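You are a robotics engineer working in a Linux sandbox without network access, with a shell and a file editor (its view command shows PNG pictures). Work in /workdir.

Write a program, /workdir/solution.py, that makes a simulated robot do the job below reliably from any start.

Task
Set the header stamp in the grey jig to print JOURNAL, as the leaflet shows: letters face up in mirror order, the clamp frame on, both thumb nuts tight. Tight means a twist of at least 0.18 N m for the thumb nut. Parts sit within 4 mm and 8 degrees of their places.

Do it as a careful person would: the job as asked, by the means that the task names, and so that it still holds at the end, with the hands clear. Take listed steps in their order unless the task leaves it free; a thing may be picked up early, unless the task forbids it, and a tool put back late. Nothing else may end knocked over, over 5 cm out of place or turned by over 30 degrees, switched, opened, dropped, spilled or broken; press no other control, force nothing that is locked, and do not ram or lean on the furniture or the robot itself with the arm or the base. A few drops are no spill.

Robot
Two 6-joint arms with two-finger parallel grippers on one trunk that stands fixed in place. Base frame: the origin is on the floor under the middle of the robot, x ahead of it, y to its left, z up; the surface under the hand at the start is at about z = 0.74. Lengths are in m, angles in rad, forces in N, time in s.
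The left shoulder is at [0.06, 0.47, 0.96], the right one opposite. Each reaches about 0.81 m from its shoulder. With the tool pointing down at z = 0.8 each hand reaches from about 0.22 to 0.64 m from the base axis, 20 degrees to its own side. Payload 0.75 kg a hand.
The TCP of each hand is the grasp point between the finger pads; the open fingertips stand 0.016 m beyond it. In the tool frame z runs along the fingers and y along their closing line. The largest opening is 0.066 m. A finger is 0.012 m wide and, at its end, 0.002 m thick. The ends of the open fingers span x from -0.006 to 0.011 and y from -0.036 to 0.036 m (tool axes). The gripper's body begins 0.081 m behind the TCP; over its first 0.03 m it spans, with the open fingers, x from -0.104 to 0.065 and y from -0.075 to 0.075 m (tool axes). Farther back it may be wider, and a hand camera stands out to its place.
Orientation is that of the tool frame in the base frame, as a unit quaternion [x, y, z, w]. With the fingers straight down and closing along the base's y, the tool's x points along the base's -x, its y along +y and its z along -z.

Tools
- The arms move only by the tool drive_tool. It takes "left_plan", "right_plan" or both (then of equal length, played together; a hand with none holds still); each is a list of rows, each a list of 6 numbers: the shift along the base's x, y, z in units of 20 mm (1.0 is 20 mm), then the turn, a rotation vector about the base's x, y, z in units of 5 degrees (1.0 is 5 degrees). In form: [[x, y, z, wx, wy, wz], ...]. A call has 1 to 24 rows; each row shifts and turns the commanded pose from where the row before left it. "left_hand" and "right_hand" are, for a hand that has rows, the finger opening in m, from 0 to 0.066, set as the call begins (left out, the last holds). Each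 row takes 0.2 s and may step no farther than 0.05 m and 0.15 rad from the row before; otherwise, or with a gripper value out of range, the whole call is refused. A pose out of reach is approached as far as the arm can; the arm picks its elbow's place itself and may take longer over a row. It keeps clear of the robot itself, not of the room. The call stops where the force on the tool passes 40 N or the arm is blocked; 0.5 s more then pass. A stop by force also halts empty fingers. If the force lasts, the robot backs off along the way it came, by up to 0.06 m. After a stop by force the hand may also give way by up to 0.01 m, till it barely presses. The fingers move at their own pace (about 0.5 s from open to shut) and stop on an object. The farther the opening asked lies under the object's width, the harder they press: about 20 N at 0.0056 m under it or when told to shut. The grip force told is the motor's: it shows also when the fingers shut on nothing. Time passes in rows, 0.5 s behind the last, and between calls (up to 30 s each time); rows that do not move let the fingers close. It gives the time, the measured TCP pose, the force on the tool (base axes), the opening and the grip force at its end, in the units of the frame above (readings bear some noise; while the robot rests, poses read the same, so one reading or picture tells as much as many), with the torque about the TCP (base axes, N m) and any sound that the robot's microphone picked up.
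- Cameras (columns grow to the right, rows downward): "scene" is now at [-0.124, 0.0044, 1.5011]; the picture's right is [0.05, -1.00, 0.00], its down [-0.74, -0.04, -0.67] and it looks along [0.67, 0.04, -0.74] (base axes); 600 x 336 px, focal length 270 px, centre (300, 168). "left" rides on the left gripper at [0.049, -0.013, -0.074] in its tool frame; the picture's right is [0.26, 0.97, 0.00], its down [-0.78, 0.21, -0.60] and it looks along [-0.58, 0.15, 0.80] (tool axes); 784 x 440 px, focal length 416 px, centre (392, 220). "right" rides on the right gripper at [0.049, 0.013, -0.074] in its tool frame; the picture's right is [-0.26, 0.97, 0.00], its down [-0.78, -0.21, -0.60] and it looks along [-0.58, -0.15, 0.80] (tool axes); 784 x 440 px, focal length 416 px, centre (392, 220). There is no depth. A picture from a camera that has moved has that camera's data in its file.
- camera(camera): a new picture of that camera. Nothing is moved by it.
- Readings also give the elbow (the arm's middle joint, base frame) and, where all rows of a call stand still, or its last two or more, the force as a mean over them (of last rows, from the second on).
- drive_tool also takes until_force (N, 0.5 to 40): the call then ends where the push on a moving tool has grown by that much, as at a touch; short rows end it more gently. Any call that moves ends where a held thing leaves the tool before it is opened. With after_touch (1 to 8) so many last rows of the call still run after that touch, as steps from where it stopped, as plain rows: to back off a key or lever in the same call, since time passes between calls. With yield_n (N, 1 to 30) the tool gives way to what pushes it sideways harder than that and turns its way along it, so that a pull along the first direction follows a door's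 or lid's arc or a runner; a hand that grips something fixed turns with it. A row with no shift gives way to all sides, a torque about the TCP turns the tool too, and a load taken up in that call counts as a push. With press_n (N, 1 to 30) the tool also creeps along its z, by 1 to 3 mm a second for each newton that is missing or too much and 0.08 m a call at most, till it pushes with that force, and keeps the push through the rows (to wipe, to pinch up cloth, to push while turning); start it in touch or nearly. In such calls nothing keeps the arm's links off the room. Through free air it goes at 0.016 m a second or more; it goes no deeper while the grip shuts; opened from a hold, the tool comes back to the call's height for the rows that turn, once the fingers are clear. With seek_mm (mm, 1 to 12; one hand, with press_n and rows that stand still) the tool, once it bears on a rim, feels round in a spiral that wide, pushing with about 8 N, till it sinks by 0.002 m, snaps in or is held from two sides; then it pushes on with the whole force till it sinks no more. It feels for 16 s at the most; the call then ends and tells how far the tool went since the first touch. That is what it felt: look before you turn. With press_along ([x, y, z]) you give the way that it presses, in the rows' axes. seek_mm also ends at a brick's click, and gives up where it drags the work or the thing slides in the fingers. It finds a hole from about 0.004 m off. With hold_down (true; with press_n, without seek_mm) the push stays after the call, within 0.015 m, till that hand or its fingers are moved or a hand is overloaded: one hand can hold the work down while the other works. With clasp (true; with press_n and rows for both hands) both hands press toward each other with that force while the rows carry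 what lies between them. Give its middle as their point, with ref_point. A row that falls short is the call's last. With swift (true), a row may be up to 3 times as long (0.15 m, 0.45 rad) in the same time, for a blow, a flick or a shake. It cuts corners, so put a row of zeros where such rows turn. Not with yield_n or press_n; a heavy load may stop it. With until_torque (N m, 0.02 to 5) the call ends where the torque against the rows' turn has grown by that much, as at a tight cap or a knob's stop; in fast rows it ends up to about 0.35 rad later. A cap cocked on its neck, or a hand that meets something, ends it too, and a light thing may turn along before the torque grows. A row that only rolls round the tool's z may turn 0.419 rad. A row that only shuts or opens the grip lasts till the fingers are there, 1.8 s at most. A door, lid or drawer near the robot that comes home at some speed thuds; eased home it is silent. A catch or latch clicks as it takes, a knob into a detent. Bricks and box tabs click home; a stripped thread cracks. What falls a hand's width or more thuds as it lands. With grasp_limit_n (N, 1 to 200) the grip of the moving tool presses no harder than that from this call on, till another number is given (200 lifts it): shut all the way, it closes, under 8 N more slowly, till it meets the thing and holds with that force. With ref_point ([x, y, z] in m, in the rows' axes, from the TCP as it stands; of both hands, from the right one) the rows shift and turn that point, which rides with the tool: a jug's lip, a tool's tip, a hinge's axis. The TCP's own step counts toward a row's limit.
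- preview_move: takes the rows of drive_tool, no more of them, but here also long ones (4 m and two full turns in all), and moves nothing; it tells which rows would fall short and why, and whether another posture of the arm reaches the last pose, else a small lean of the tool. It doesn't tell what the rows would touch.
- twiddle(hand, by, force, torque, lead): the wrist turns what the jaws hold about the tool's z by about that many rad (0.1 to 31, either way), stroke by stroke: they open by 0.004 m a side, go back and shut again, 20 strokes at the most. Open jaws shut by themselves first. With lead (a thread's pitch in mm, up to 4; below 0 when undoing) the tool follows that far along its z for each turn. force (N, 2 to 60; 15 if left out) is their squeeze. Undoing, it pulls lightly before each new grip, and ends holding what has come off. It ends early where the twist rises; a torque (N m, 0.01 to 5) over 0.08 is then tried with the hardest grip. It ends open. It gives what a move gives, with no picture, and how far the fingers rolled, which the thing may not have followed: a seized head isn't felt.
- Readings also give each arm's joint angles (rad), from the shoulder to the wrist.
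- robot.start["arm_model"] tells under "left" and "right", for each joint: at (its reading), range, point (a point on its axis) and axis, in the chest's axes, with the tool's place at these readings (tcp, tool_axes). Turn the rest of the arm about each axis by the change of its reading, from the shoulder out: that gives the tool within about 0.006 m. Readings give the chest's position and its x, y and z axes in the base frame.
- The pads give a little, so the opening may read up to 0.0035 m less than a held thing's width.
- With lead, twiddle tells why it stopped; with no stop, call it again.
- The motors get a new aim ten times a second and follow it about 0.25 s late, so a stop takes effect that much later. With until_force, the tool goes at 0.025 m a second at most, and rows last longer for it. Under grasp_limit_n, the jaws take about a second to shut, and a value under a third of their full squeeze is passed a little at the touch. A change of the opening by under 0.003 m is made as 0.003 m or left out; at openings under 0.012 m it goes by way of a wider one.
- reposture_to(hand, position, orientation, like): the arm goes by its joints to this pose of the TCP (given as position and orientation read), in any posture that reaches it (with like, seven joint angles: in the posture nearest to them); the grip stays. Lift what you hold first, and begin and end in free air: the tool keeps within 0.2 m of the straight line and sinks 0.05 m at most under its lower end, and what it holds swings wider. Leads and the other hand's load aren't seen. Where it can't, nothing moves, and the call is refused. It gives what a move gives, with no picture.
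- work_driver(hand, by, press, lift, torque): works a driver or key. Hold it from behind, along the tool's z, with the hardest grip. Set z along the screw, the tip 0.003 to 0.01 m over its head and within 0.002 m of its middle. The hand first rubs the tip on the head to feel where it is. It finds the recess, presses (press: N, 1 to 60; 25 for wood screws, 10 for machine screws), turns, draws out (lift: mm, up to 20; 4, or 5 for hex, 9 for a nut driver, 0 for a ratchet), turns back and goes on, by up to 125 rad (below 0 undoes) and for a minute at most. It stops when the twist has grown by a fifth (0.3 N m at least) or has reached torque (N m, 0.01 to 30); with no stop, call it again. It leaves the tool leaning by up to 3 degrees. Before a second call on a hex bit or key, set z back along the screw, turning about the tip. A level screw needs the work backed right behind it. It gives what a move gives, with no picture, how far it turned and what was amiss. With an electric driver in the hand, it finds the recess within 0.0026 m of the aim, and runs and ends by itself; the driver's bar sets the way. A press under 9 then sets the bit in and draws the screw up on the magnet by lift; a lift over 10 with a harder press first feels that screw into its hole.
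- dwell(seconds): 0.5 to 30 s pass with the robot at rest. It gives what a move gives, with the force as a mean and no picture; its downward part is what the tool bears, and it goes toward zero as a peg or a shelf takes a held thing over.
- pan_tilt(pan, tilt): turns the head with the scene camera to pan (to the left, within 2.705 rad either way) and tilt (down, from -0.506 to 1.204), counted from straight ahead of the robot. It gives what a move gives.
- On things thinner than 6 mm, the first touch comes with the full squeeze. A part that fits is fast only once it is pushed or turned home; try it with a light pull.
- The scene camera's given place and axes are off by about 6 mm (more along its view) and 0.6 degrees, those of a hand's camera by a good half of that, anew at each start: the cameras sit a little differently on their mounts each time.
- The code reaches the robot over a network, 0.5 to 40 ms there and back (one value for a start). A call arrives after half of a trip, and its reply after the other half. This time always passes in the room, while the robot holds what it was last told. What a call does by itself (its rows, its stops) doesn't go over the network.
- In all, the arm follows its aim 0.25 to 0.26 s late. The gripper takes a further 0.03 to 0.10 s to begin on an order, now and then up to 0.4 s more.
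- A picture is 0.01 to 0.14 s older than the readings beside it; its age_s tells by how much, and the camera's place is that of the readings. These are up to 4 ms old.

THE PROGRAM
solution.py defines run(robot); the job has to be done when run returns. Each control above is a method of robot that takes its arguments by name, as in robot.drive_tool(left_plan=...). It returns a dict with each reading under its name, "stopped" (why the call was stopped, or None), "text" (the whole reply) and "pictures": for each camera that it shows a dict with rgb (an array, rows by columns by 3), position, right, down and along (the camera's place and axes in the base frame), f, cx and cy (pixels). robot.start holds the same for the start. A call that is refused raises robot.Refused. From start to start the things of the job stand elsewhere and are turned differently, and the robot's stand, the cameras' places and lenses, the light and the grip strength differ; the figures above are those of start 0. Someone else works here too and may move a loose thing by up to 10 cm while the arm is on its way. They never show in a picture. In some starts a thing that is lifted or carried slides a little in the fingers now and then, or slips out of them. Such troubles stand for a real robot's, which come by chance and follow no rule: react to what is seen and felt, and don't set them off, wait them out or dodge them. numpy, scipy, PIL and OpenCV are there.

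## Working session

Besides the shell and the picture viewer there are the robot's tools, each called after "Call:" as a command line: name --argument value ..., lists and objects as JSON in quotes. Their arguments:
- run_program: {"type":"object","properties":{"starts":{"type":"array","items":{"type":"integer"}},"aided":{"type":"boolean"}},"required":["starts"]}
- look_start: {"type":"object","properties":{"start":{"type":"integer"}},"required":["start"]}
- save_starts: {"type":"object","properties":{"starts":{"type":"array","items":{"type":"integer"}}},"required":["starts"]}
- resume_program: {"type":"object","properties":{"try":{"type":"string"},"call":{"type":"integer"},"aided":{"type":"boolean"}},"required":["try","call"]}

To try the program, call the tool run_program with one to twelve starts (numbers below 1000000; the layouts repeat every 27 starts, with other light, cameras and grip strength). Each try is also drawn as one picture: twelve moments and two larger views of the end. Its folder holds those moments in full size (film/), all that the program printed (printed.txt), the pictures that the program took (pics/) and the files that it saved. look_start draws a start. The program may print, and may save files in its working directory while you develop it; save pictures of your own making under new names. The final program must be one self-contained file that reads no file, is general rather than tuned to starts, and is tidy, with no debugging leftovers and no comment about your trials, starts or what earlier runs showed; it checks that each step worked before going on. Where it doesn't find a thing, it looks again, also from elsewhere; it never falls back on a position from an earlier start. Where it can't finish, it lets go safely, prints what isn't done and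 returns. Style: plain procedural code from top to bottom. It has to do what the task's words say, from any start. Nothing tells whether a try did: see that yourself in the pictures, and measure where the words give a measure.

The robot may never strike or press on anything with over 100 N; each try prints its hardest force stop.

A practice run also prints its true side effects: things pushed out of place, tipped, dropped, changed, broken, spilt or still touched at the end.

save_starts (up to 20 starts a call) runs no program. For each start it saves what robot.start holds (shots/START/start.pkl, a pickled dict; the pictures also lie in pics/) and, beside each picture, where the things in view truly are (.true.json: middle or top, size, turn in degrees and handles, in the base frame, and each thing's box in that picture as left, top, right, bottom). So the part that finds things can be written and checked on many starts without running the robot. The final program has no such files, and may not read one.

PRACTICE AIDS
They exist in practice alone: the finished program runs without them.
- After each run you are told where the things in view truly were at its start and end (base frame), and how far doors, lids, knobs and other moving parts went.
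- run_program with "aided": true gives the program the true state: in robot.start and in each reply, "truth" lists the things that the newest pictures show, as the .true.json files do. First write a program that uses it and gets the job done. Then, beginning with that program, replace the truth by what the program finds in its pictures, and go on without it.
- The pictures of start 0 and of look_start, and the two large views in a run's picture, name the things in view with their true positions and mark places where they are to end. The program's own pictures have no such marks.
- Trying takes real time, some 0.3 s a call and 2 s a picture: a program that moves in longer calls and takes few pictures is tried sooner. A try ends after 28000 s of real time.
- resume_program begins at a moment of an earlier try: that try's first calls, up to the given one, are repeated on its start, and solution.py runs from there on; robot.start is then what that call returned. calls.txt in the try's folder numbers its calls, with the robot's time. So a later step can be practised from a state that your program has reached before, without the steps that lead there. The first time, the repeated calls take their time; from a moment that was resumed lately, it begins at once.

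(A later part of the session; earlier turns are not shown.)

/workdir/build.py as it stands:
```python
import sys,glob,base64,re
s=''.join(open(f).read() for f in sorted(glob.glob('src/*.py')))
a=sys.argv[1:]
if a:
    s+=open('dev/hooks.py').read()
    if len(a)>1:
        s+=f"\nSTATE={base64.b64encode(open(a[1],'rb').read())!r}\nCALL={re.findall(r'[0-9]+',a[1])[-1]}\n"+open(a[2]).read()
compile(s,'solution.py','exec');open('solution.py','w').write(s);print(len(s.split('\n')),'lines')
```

```bash
cd /workdir && cat src/f_find.py
```

```text
# ---------------------------------------------------------------- looking and finding

GROUND = np.stack(np.meshgrid(*[CORNER[k] + COARSE * (np.arange(CELLS[k] // COARSE) + 0.5) for k in (0, 1)], [TABLE],
                              indexing="ij"), -1)[:, :, 0]
LYING = [(X, angle, 15) for angle in (0, 48, 70, 90, 110, 180)] + [(Y, angle, 15) for angle in (48, 75, 100)]
BACK = 660.0  # behind this line may stand the leaflet
SLIDES = np.arange(-9, 9.1, 1.5)
ON_FRAME = np.array([(x, y, 4) for x in (-15, 0, 15) for y in range(-100, 101, 10) if x or abs(y) > 60], float)
BESIDE_FRAME = np.array([(x, y, 4) for x in (-28, 0, 28) for y in range(-114, 115, 19) if x or not 50 < abs(y) < 110], float)
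REST = Bag(solids=[box(28, 125, (-14, -10), BEECH)] + [box(28, (s * 66, s * 78), (-10, 0), BEECH) for s in SIDES], prints=())


def camera_pose(picture):
    axes = np.array([picture["right"], picture["down"], picture["along"]], float).T
    return pose(1000 * np.array(picture["position"]), Rotation.from_matrix(axes).as_matrix())


def grid_poses(xs, ys, z, yaws):
    spots = np.array([(x, y, z) for x in xs for y in ys], float)
    poses = np.repeat([pose(R=turn(Z, yaw)) for yaw in yaws], len(spots), 0)
    poses[:, :3, 3] = np.tile(spots, (len(yaws), 1))
    return poses


def scan(view, shape, poses, count, away=()):
    """The few poses, well apart, at which a shape's colours match a distant view best."""
    middle = pose(poses[:, :3, 3].mean(0))
    points, colours = (a[:220] for a in painted(view, shape, middle, (), WOOD))
    worth = np.concatenate([likeness(view, view.colours[0], points, colours, poses[k:k + 2000]) for k in range(0, len(poses), 2000)])
    found = []
    for T in away:
        worth[(np.abs(carry(inv(T), poses[:, :3, 3])[:, :2]) < (48, 200)).all(1)] = -1
    for _ in range(count):
        found.append(poses[worth.argmax()])
        worth[norm(poses[:, :3, 3] - found[-1][:3, 3]) < 45] = -1
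    return found


def overview(world):
    for arm in world.arms:
        park(world, arm)
    world.robot.pan_tilt(pan=0.0, tilt=0.9)
    picture = world.robot.camera(camera="scene")["pictures"]["scene"]
    return new_view(picture, camera_pose(picture))


def fit_stamp(view, guess, doubt, others, search):
    fit = locate(view, STAMP, guess, doubt, others, search=search)
    return fit_edges(view, STAMP, fit.pose, fit.pose, doubt + spread(1, 0.5), others, (2, 1.5, 1.5))


def sight_stamp(world, arm, view):
    """Where the view shows enough of the stamp, learns from it where the arm truly stands."""
    others = standing(world)[1:] + ([] if arm.load is None else [(arm.load.shape, tool_of(arm) @ arm.grip)])
    if len(seen_edges(view, STAMP, world.stamp.pose, others)[0]) < 110:
        return False
    J = stamp_steps(world, arm, arm.q)
    doubt = J @ world.doubt @ J.T + spread(0.6, 0.25)
    fit = fit_stamp(view, world.stamp.pose, doubt, others, np.trace(doubt[:3, :3]) > 6)
    if fit.score < 0.78:
        wider = fit_stamp(view, world.stamp.pose, doubt + spread(3, 1), others, True)
        fit = wider if wider.score > max(0.68, fit.score + 0.05) else fit
    if fit.score < 0.55:
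        return False
    known = np.linalg.inv(np.linalg.inv(2 * fit.known + 1e-4 * np.eye(6)) + spread(0.2, 0.08))
    world.sights.append(Bag(arm=arm, q=arm.q, pose=inv(view.cam) @ fit.pose, known=known, misfit=0))
    calibrate(world)
    return True


def look(world, arm):
    view = new_view(world.robot.camera(camera=arm.name)["pictures"][arm.name], true_camera(arm, arm.q))
    view.free = finger_mask(view, tool_of(arm), arm.gap)
    view.sighted = sight_stamp(world, arm, view)
    view.cam = true_camera(arm, arm.q)
    view.free = finger_mask(view, tool_of(arm), arm.gap)
    return view


def make_way(world, arm):
    for other in world.arms:
        if other is not arm:
            park(world, other)


def look_at(world, arm, point, distance, yaw, lean=0):
    """Looks at a point between the open fingers, with the hand turned about as wished and within easy reach."""
    wish = turn(Z, -SHOULDER_SIDE[arm.name] * yaw) @ turn(Y, lean) @ DOWN
    steps = np.radians([(a, b, c) for a in range(-40, 41, 8) for b in range(-40, 41, 8) for c in range(-90, 91, 15)])
    tools = np.tile(np.eye(4), (len(steps), 1, 1))
    tools[:, :3, :3] = Rotation.from_rotvec(steps * [1, 1, 0]).as_matrix() @ Rotation.from_rotvec(steps * Z).as_matrix() @ wish
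    eye = arm.mount[:3, 3]
    tools[:, :3, 3] = point - tools[:, :3, :3] @ (eye + distance * (12 * Z - eye) / norm(12 * Z - eye))
    low = (tools[:, 2, :3] @ HAND_ENDS.T).min(1) + tools[:, 2, 3]
    tools[:, 2, 3] += np.maximum(0, CLEAR - low)
    costs = (strain(arm, tools) + (steps ** 2) @ [6, 6, 1.5] + np.maximum(0, CLEAR - low) / 15
             + np.maximum(0, np.abs(tools[:, 0, 3] - 420) - 160) / 5)
    if not np.isfinite(costs.min()):
        return None
    make_way(world, arm)
    travel(world, arm, tools[costs.argmin()], WIDE)
    return look(world, arm)


def nearer_arm(world, point):
    return min(world.arms, key=lambda arm: norm(point - arm.shoulder))


def find_stamp(world):
    """Finds the stamp in the head's view, and lets each hand learn its errors by looking at it from several sides."""
    scene = overview(world)
    for guess in scan(scene, STAMP, grid_poses(range(360, 620, 5), range(-280, 280, 7), TABLE, (-8, 0, 8)), 3):
        world.stamp, world.sights = Bag(first=guess, pose=guess), []
        for arm in world.arms:
            arm.errors = np.zeros(15)
        calibrate(world)
        if all(learn_arm(world, arm) for arm in world.arms):
            return True
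    return False


def learn_arm(world, arm):
    side, seen = SHOULDER_SIDE[arm.name], 0
    for n, (y, distance, yaw, lean) in enumerate(((0, 310, 45, 0), (20, 280, 0, 0), (20, 220, 90, 0), (70, 170, -90, 20), (30, 170, 90, -10),
                                                  (60, 180, 0, -10), (0, 250, 70, 10), (40, 220, -40, 10), (40, 200, 120, 0))):
        if seen >= 6 or n - seen > 3:
            break
        view = look_at(world, arm, carry(world.stamp.pose, (0, side * y, FLOOR)), distance, yaw, lean)
        seen += view is not None and view.sighted
    return seen >= 4


def evidence(fit):
    return (fit.score - 0.55) * fit.count


def refind(world, view, part, doubt, search=False):
    """Measures a part anew near its known pose. False where the view doesn't show it there."""
    guesses = [part.pose] + [part.pose @ pose(13 * Z, DOWN)] * int(part.shape is NUT and part.pose[2, 3] < TABLE + 20)
    if part.shape is FRAME and not search:
        guesses = [part.pose @ pose(slide * Y) for slide in SLIDES]
    for wide in ([True] if search else [False, True]):
        fit = max((locate(view, part.shape, T, doubt * (4 if wide and not search else 1), standing(world, part),
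                          None if part.name in WORD else WOOD, wide) for T in guesses), key=evidence)
        by_edges = fit.score > 0.65 and (part.fallen or part.shape is NUT)  # a nut's glint spoils its colours
        if fit.count >= 30 and (by_edges or not part.fallen and fit.score > 0.5 and fit.alike > 0.5):
            part.pose = fit.pose
            part.fallen = part.fallen or lean_of(fit.pose) > 60
            return True
    return False


def blobs(view, mask, z, areas):
    """The middles, at height z, of the patches of a mask whose areas (mm²) lie within bounds."""
    count, _, stats, middles = cv2.connectedComponentsWithStats((mask & view.free).astype(np.uint8))
    places = on_level(view, middles[1:], z)
    depth = carry(inv(view.cam), places)[:, 2]
    area = stats[1:, cv2.CC_STAT_AREA] * (depth / view.f) ** 2
    return places[(area > areas[0]) & (area < areas[1]) & (depth < 480) & (places[:, 0] < 770) & (np.abs(places[:, 1]) < 560)]


def face_colours(letter):
    """Points on a letter's face and round it, with their colours."""
    points = np.array([(x, y, 33) for x in np.arange(-11, 11.1, 1.1) for y in np.arange(-11, 11.1, 1.1)])
    ink = cv2.blur(LETTERS[letter].prints[0][1].astype(np.float32), (5, 5))
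    red = sample(ink, (points[:, None, :2] + 10) * INK)
    plate = (np.abs(points[:, :2]) < (9.75, WIDTH[letter] / 2 - 0.2)).all(1)[:, None]
    return points, np.where(plate, red * RED + (1 - red) * WHITE[0], (120, 125, 120))


def read_letter(view, place):
    """The likeliest letters, with their poses, for a red patch."""
    guesses, near = [], np.arange(-3, 3.1, 1.5)
    poses = grid_poses(place[0] + near, place[1] + near, place[2] - 33, range(-180, 180, 12))
    for letter in WORD:
        worth = likeness(view, view.colours[0], *face_colours(letter), poses) + 0.02 * poses[:, 0, 0]
        for _ in range(2 if letter == "O" else 1):
            best = worth.argmax()
            guesses.append((worth[best], letter, poses[best]))
            worth[np.abs(poses[:, :2, 0] @ poses[best, :2, 0]) > 0.6] = -1
    return sorted(guesses, key=lambda guess: -guess[0])[:2]


def explained(view, place, parts, z):
    """Whether the patch at a place belongs to one of these parts, whose middles lie z over their undersides."""
    return any(norm(on_level(view, project(view, carry(p.pose, z * Z)), place[2]) - place) < 9 for p in parts if p.pose is not None)


def notice_letters(world, view, red):
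    loose = np.diag(np.r_[2.5, 2.5, 2.5, 0.01, 0.01, 0.1] ** 2)
    for place in blobs(view, red, TABLE + 35, (30, 240)):
        if explained(view, place, [world.parts[letter] for letter in WORD if not world.parts[letter].fallen], 33):
            continue
        fits = [(locate(view, LETTERS[letter], T, loose, standing(world, world.parts[letter]), None, False), letter)
                for worth, letter, T in read_letter(view, place) if worth > 0.5]
        fits = [(fit, letter) for fit, letter in fits if fit.count >= 50 and fit.alike > 0.6 and fit.score + fit.alike > 1.36]
        if fits:
            fit, letter = max(fits, key=lambda entry: entry[0].score + 2 * entry[0].alike)
            part = world.parts[letter]
            if not part.done:
                before = part.pose if part.pose is not None else part.last
                backwards = letter in "NO" and before is not None and fit.pose[:2, 0] @ before[:2, 0] < 0
                part.pose, part.shape, part.fallen = fit.pose @ pose(R=turn(Z, 180 * backwards)), LETTERS[letter], False


def notice_nuts(world, view, yellow):
    nuts, loose = [part for part in world.parts.values() if part.shape is NUT], np.diag(np.r_[3, 3, 1, 0.01, 0.01, 0.01] ** 2)
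    for place in blobs(view, yellow, TABLE + 10, (200, 900)):
        missing = [nut for nut in nuts if nut.pose is None]
        if not missing or explained(view, place, nuts, 10) or (np.abs(carry(inv(world.stamp.pose), place)[:2]) < (40, 125)).all():
            continue
        fits = [locate(view, NUT, T, loose, standing(world)) for T in (pose(place - 10 * Z), pose(place + 3 * Z, DOWN))]
        fit = max(fits, key=evidence)
        if any(nut.pose is not None and norm((nut.pose - fit.pose)[:2, 3]) < 20 for nut in nuts):
            continue
        if fit.count >= 70 and fit.score > (0.5 if missing[0].last is None else 0.6) and fit.alike > (0.4 if fit.score > 0.72 else 0.6):
            missing[0].pose, missing[0].fallen = fit.pose, lean_of(fit.pose) > 10


def edge_maps(view):
    """For eight directions, how clearly the picture shows an edge across that direction near each pixel."""
    gx, gy = (cv2.Sobel(view.tone, -1, *order, scale=0.125) for order in ((1, 0), (0, 1)))
    slopes = [norm(gx * np.cos(a) + gy * np.sin(a)) for a in np.arange(8) * np.pi / 8]
    clear = [np.maximum(0, slopes[k] - 2 * slopes[k - 4]) * view.free for k in range(8)]
    return np.array([cv2.dilate((c / (c + 1.5 * view.grain)).astype(np.float32), np.ones((5, 5), np.uint8)) for c in clear])


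def slid_onto_edges(view, edges, shape, T, stride):
    """A pose slid across the picture to where the shape's edges are met best, and how well they are met."""
    whole = Bag(**{**vars(view), "free": np.ones_like(view.free)})
    pixels, normals, _ = edge_steps(view, T, *(a[::2] for a in seen_edges(whole, shape, T)))
    if len(pixels) < 20:
        return 0.0, T
    shifts = np.round(np.mgrid[-0.5:0.5:17j, -0.5:0.5:17j].reshape(2, -1).T * stride)
    u, v = np.clip(np.round(pixels + shifts[:, None]).astype(int), 0, np.array(view.free.shape[::-1]) - 1).T
    worth = edges[np.round(np.arctan2(normals[:, 1], normals[:, 0]) * 8 / np.pi).astype(int)[:, None] % 8, v, u].mean(0)
    return worth.max(), moved(T, view.cam[:3, :2] @ shifts[worth.argmax()] * carry(inv(view.cam), T[:3, 3])[2] / view.f)


def amid_table(view, place):
    """Whether the view shows mostly bare table round a place. The leaflet's pictures of the parts have none round them."""
    pixels = project(view, np.c_[place[:2] + 30 * ROUND, np.full(len(ROUND), TABLE)])
    return np.mean(in_view(view, pixels) & (norm((sample(view.colours[0], pixels) - view.wood)[:, 1:]) < 0.15)) > 0.55


def fallen_guesses(world, view, shape, mark, ways, colour, heights):
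    """Poses, best first, that put a shape's marked point near an unexplained patch of its colour and its edges on edges."""
    turns = [turn(Z, yaw) @ turn(axis, angle) for axis, angle, step in ways for yaw in range(0, 360 if angle % 180 else 180, step)]
    eye, edges, pixels = view.cam[:3, 3], edge_maps(view), np.argwhere(colour & view.free)[:, ::-1]
    for other, T in standing(world)[1:]:
        if other is not FRAME:
            pixels = pixels[~np.isfinite(cast(grown(other), T, eye, rays(view, pixels))[0])]
    stride, patches = 18 * view.f / (eye[2] - TABLE), []
    while len(pixels) >= 10:
        near = norm(pixels - pixels[norm(pixels - view.centre).argmin()]) < 1.2 * stride
        pixel, pixels, guesses = pixels[near].mean(0), pixels[~near], []
        for level in (2, 18, 34, 48) if near.sum() >= 10 else ():
            below = on_level(view, pixel, TABLE + level + 12)
            if norm(below - eye) < 370 and (level < heights[tuple(cells(below))] + 6 if below[0] < BACK else level < 6 and amid_table(view, below)):
                for R in turns:
                    place = on_level(view, pixel, TABLE + level + ((mark - shape.points) @ R[2]).max())
                    guesses.append(slid_onto_edges(view, edges, shape, pose(place - R @ mark, R), stride))
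        patches += sorted(guesses, key=lambda guess: -guess[0])[:10]
    return [T for _, T in sorted(patches, key=lambda guess: -guess[0])[:60]]


def share_in_colour(view, shape, T, others):
    """How much of a shape's picture has about the hue that it should have; none where a letter's wood would be too dark."""
    points, colours = painted(view, shape, T, others, None)
    if len(points) < 40:
        return 0.0
    seen = sample(view.colours[0], project(view, carry(T, points))) - view.wood
    right = norm((seen - channels(colours) + channels(WOOD))[:, 1:]) < 0.3
    return float(right.mean()) if shape is NUT or np.mean(right & (seen[:, 0] > -0.09)) > 0.2 else 0.0


def inside(points, things):
    return any(((low < local) & (local < high)).all(1).any()
               for shape, T in things for local in [carry(inv(T), points)] for low, high, _, _ in shape.solids)


def notice_fallen(world, view, part, colour):
    """Looks for a part that may lie in any way and on anything."""
    if part.shape is NUT:
        shape, mark, ways = NUT, 7 * Z, [(X, 0, 360), (X, 180, 360), (X, 90, 20), (X, 24, 60), (X, 48, 40), (X, 152, 60)]
    else:
        shape, mark, ways = BLANKS[part.name], 32 * Z, LYING
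    others, heights, fits = standing(world), height_maps(world, part)[3], []
    for T in fallen_guesses(world, view, shape, mark, ways, colour, heights):
        along = np.r_[T[:3, 3] - view.cam[:3, 3], 0, 0, 0]
        doubt = spread(3, 9) + 36 * np.outer(along, along) / (along @ along)
        fit = fit_edges(view, shape, T, T, doubt, others, (5, 5, 4, 3, 3, 2.5, 2, 1.5, 1.5))
        points = carry(fit.pose, shape.points)
        middle, foot = points.mean(0), points[:, 2].min() - TABLE
        if (fit.count < 60 or fit.score < 0.68 + 0.05 * sum(norm(place - middle) < 20 for place in world.mirages)
                or not -6 < foot < heights[tuple(cells(middle))] + 10 or inside((points + middle) / 2, others[shape is NUT:])):
            continue
        edge_on = shape is NUT and abs(fit.pose[:3, 2] @ along[:3]) < 0.12 * norm(along)
        least = 0.4 if shape is NUT else 0.7 if lean_of(fit.pose) > 45 else 0.48
        if (not edge_on or amid_table(view, middle)) and share_in_colour(view, shape, fit.pose, others) > least:
            fits.append(fit)
    if fits:
        part.pose, part.shape, part.unread = max(fits, key=evidence).pose, shape, part.name in ("N", "O")
        part.fallen = shape is not NUT or lean_of(part.pose) > 9
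        if not part.fallen:
            part.pose = pose(part.pose[:3, 3])


def letter_signs(view, redder, yellower, thorough):
    """Red, or a thin white line with some red beside it, which is all that a lying letter may show of its face.

    One that stands on its face shows only wooden corners."""
    white = cv2.morphologyEx(cv2.GaussianBlur(np.log(view.rgb[..., 2] + 14), (0, 0), 0.7), cv2.MORPH_TOPHAT, np.ones((7, 7), np.uint8))
    signs = (redder > 0.25) | (white > 0.14) & (cv2.dilate(redder, np.ones((11, 11), np.uint8)) > 0.08)
    if thorough:
        edges = edge_maps(view)
        signs |= (np.minimum(edges[:4], edges[4:]).max(0) > 0.25) & (np.abs(redder) < 0.2) & (np.abs(yellower) < 0.2)
    return signs


def table_colour(world, view):
    pixels = np.argwhere(view.free & (view.colours[0][..., 2] > 0.15))[::23, ::-1]
    pixels = pixels[~np.isfinite(cast(STAMP, world.stamp.pose, view.cam[:3, 3], rays(view, pixels))[0])]
    return np.median(view.colours[0][pixels[:, 1], pixels[:, 0]], 0) if len(pixels) > 800 else channels(WOOD)


def notice(world, view, thorough=False):
    """Takes note of letters and nuts that the view shows at new places."""
    view.wood = table_colour(world, view)
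    _, redder, yellower = np.moveaxis(view.colours[0] - view.wood, -1, 0)
    notice_letters(world, view, redder > 0.38)
    notice_nuts(world, view, yellower > 0.28)
    for part in world.parts.values():
        if part.pose is None and part.last is not None and part.shape is not FRAME:
            notice_fallen(world, view, part, yellower > 0.28 if part.shape is NUT else letter_signs(view, redder, yellower, thorough))


def chart(world, view, reach):
    """Marks the bare table that a view shows within reach of its camera. Gives where it shows the table at all."""
    pixels = project(view, GROUND)
    shown = in_view(view, pixels) & (norm(GROUND - view.cam[:3, 3]) < reach)
    rgb = sample(cv2.blur(view.rgb, (3, 3)), pixels)
    world.bare |= shown & (rgb[..., 0] > 1.22 * rgb[..., 2] + 4)
    return shown


def survey(world):
    """The head's view, set right by the stamp, and how much the table's places stand out in it."""
    scene = overview(world)
    fit = locate(scene, STAMP, world.stamp.pose, spread(8, 0.05), standing(world)[1:])
    scene.cam = moved(scene.cam, between(fit.pose, world.stamp.pose)[:3])
    chart(world, scene, 1200)
    plain = channels(cv2.medianBlur(scene.rgb.astype(np.uint8), 13))
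    contrast = np.clip(norm(cv2.GaussianBlur(channels(scene.rgb) - plain, (0, 0), 0.8)) * 12 - 1, 0, 1)
    return scene, sample(cv2.dilate(contrast, np.ones((3, 3), np.uint8)), project(scene, GROUND + 10 * Z))


def search(world, parts, views, thorough=False):
    """Looks closely at what stands out on the table, first near where the parts last were, till they are found."""
    scene, weight = survey(world)
    for shape, T in standing(world) + world.rests:
        weight[(np.abs(carry(inv(T), GROUND)[..., :2]) < np.abs(shape.solids[0][1][:2]).clip(15) + 15).all(-1)] *= 0.1
    weight = (weight + 0.01) * ((np.abs(GROUND[..., 0] - 470) < 240) & (np.abs(GROUND[..., 1] - world.stamp.pose[1, 3]) < 400))
    for part in parts:
        if part.pose is None and part.last is not None:
            weight *= 0.2 + np.exp(-(norm(GROUND - part.last[:3, 3]) / 120) ** 2)
    side = 0
    for n in range(views):
        if all(part.pose is not None for part in parts):
            break
        blurred = cv2.GaussianBlur(weight, (0, 0), 30 / COARSE) * np.where(side * GROUND[..., 1] > 0, 4, 1)
        point = GROUND.reshape(-1, 3)[blurred.argmax()]
        arm = nearer_arm(world, point)
        view, side = look_at(world, arm, point, 260, next(world.yaws), 12), SHOULDER_SIDE[arm.name]
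        weight[norm(GROUND - point) < 45] *= 0.4
        if view is not None:
            notice(world, view, thorough or n >= 8)
            weight[cv2.erode(chart(world, view, 400).astype(np.uint8), np.ones((11, 11), np.uint8)) > 0] *= 0.05
    return all(part.pose is not None for part in parts)


def find_frame(world):
    """Finds a frame that lies level, where the head's view suggests it."""
    frame, level = world.parts["frame"], np.diag(np.r_[12, 12, 7, 0.02, 0.02, 0.08] ** 2)
    poses = grid_poses(range(260, 700, 7), world.stamp.pose[1, 3] + np.arange(-260, 261, 10), TABLE + 8, range(-90, 90, 7))
    for guess in scan(survey(world)[0], FRAME, poses, 3, [world.stamp.pose]):
        for yaw in (20, 60):
            view = look_at(world, nearer_arm(world, guess[:3, 3]), guess[:3, 3], 270, yaw, 5)
            frame.pose, frame.fallen = guess, False
            if view is not None and refind(world, view, frame, level, True):
                if not world.rests and frame.pose[2, 3] > TABLE + 8:
                    world.rests.append((REST, frame.pose))
                return True
            frame.pose = None
    return False


def frame_signs(world, view):
    """1 where a view has the frame's colour, -1 where it has another, 0 where the grey jig or a finger hides the answer."""
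    lighter, redder, yellower = np.moveaxis(view.colours[0] - table_colour(world, view), -1, 0)
    dark, jig = (np.hypot(redder + 0.18, yellower + 0.36) < 0.18) & (lighter < 0.02), np.zeros(view.free.shape, np.uint8)
    colour = cast(STAMP, world.stamp.pose, view.cam[:3, 3], rays(view, np.argwhere(view.free)[:, ::-1]))[1]
    jig[view.free] = colour[:, 2] > colour[:, 0]
    unknown = dark & (cv2.dilate(jig, np.ones((5, 5), np.uint8)) > 0) | ~view.free
    return np.pad(np.where(unknown, 0, 2.0 * dark - 1)[1:-1, 1:-1], 1).astype(np.float32)


def frame_by_signs(world, views):
    """The pose at which the frame best covers its colour in all these views, searched from coarse to fine."""
    rng, y = np.random.default_rng(len(world.sights)), world.stamp.pose[1, 3]
    low, high = np.array([[270, y - 300, TABLE, -1.6, -0.6, -3], [680, y + 300, TABLE + 70, 1.6, 0.6, 3]])
    tries = rng.uniform(low, high, (30000, 6)) * [1, 1, 1, 0.4, 0.6, 1]
    for size in np.geomspace(10, 0.7, 14):
        turns = Rotation.from_euler("yxz", tries[:, 3:]).as_matrix()
        on, beside = (points @ turns.transpose(0, 2, 1) + tries[:, None, :3] for points in (ON_FRAME, BESIDE_FRAME))
        foot = on[..., 2].min(1) - TABLE
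        on_stamp = (np.abs(carry(inv(world.stamp.pose), on)[..., :2]) < (25, 110)).all(-1).any(-1)
        worth = -np.abs(foot - 4) / 400 - np.maximum(0, -foot) / 20 - ~on_stamp * np.maximum(0, foot - 18) / 30
        for view in views:
            signs = cv2.GaussianBlur(view.signs, (0, 0), 0.3 + 0.6 * size * view.f / (view.cam[2, 3] - TABLE))
            worth += sample(signs, project(view, on)).mean(1) - 0.5 * np.maximum(0, sample(signs, project(view, beside))).mean(1)
        found, best = pose(tries[worth.argmax(), :3], turns[worth.argmax()]), tries[np.argsort(-worth)[:int(20 + 30 * size)]]
        tries = np.clip(rng.choice(best, 5000) + size * rng.standard_normal((5000, 6)) * [1, 1, 1, 0.04, 0.012, 0.012], low, high)
    return found


def find_fallen_frame(world):
    """Finds a frame that may lie in any way and on anything. Its edges have to fit in two views."""
    frame, views, others = world.parts["frame"], [survey(world)[0]], standing(world)
    views[0].signs = frame_signs(world, views[0])
    guess = frame_by_signs(world, views)
    for yaw in (20, 80, -20, 110, 50):
        view = look_at(world, nearer_arm(world, guess[:3, 3]), guess[:3, 3], 290, yaw, 5)
        if view is None:
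            continue
        view.signs, views = frame_signs(world, view), views + [view]
        guess = frame_by_signs(world, views)
        starts = [guess @ pose((0, slide, 4), turn(Y, angle)) @ pose(-4 * Z) for angle in range(-90, 90, 10) for slide in (-4, 0, 4)]
        fit = max((fit_edges(view, FRAME, T, T, spread(4, 5), others, (6, 5, 5, 4, 3, 2.5, 2, 1.5, 1.5)) for T in starts), key=evidence)
        checks = [fit_edges(earlier, FRAME, fit.pose, fit.pose, spread(1.5, 0.7), others) for earlier in views[1:-1]]
        if evidence(fit) > 20 and any(evidence(check) > 12 for check in checks):
            frame.pose, frame.fallen = fit.pose if fit.pose[2, 2] > 0 else fit.pose @ pose(8 * Z, DOWN), False
            return True
    return False


def read_label(world, part):
    """N and O look the same either way round. The label on the block's side tells which way they stand."""
    arm, seen = nearer_arm(world, part.pose[:3, 3]), (yaw_of(part.pose) + 90) % 180 - 90
    for aside, lean in ((0, -12), (25, -24), (-25, -24)):
        view = look_at(world, arm, carry(part.pose, 20 * Z), 150, aside - SHOULDER_SIDE[arm.name] * seen, lean)
        if view is None or not refind(world, view, part, RESTING):
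            continue
        ahead = carry(inv(part.pose), view.cam[:3, 3])[0]
        points = [[(10 * np.sign(ahead), y, z) for y in np.arange(-5, 5.1, 0.5)] for z in np.arange(13, 25, 0.5)]
        pixels = project(view, carry(part.pose, points))
        if abs(ahead) > 40 and in_view(view, pixels).all():
            light = sample(view.rgb, pixels)[..., 0] + 10
            labelled = np.percentile(light / cv2.morphologyEx(light, cv2.MORPH_CLOSE, np.ones((7, 7), np.uint8)), 6) < 0.85
            part.pose = part.pose @ pose(R=turn(Z, 180 * (labelled == (ahead > 0))))
            return
```

```bash
cd /workdir && cp -r src src_038 && python3 build.py dev
```

```text
1899 lines
```

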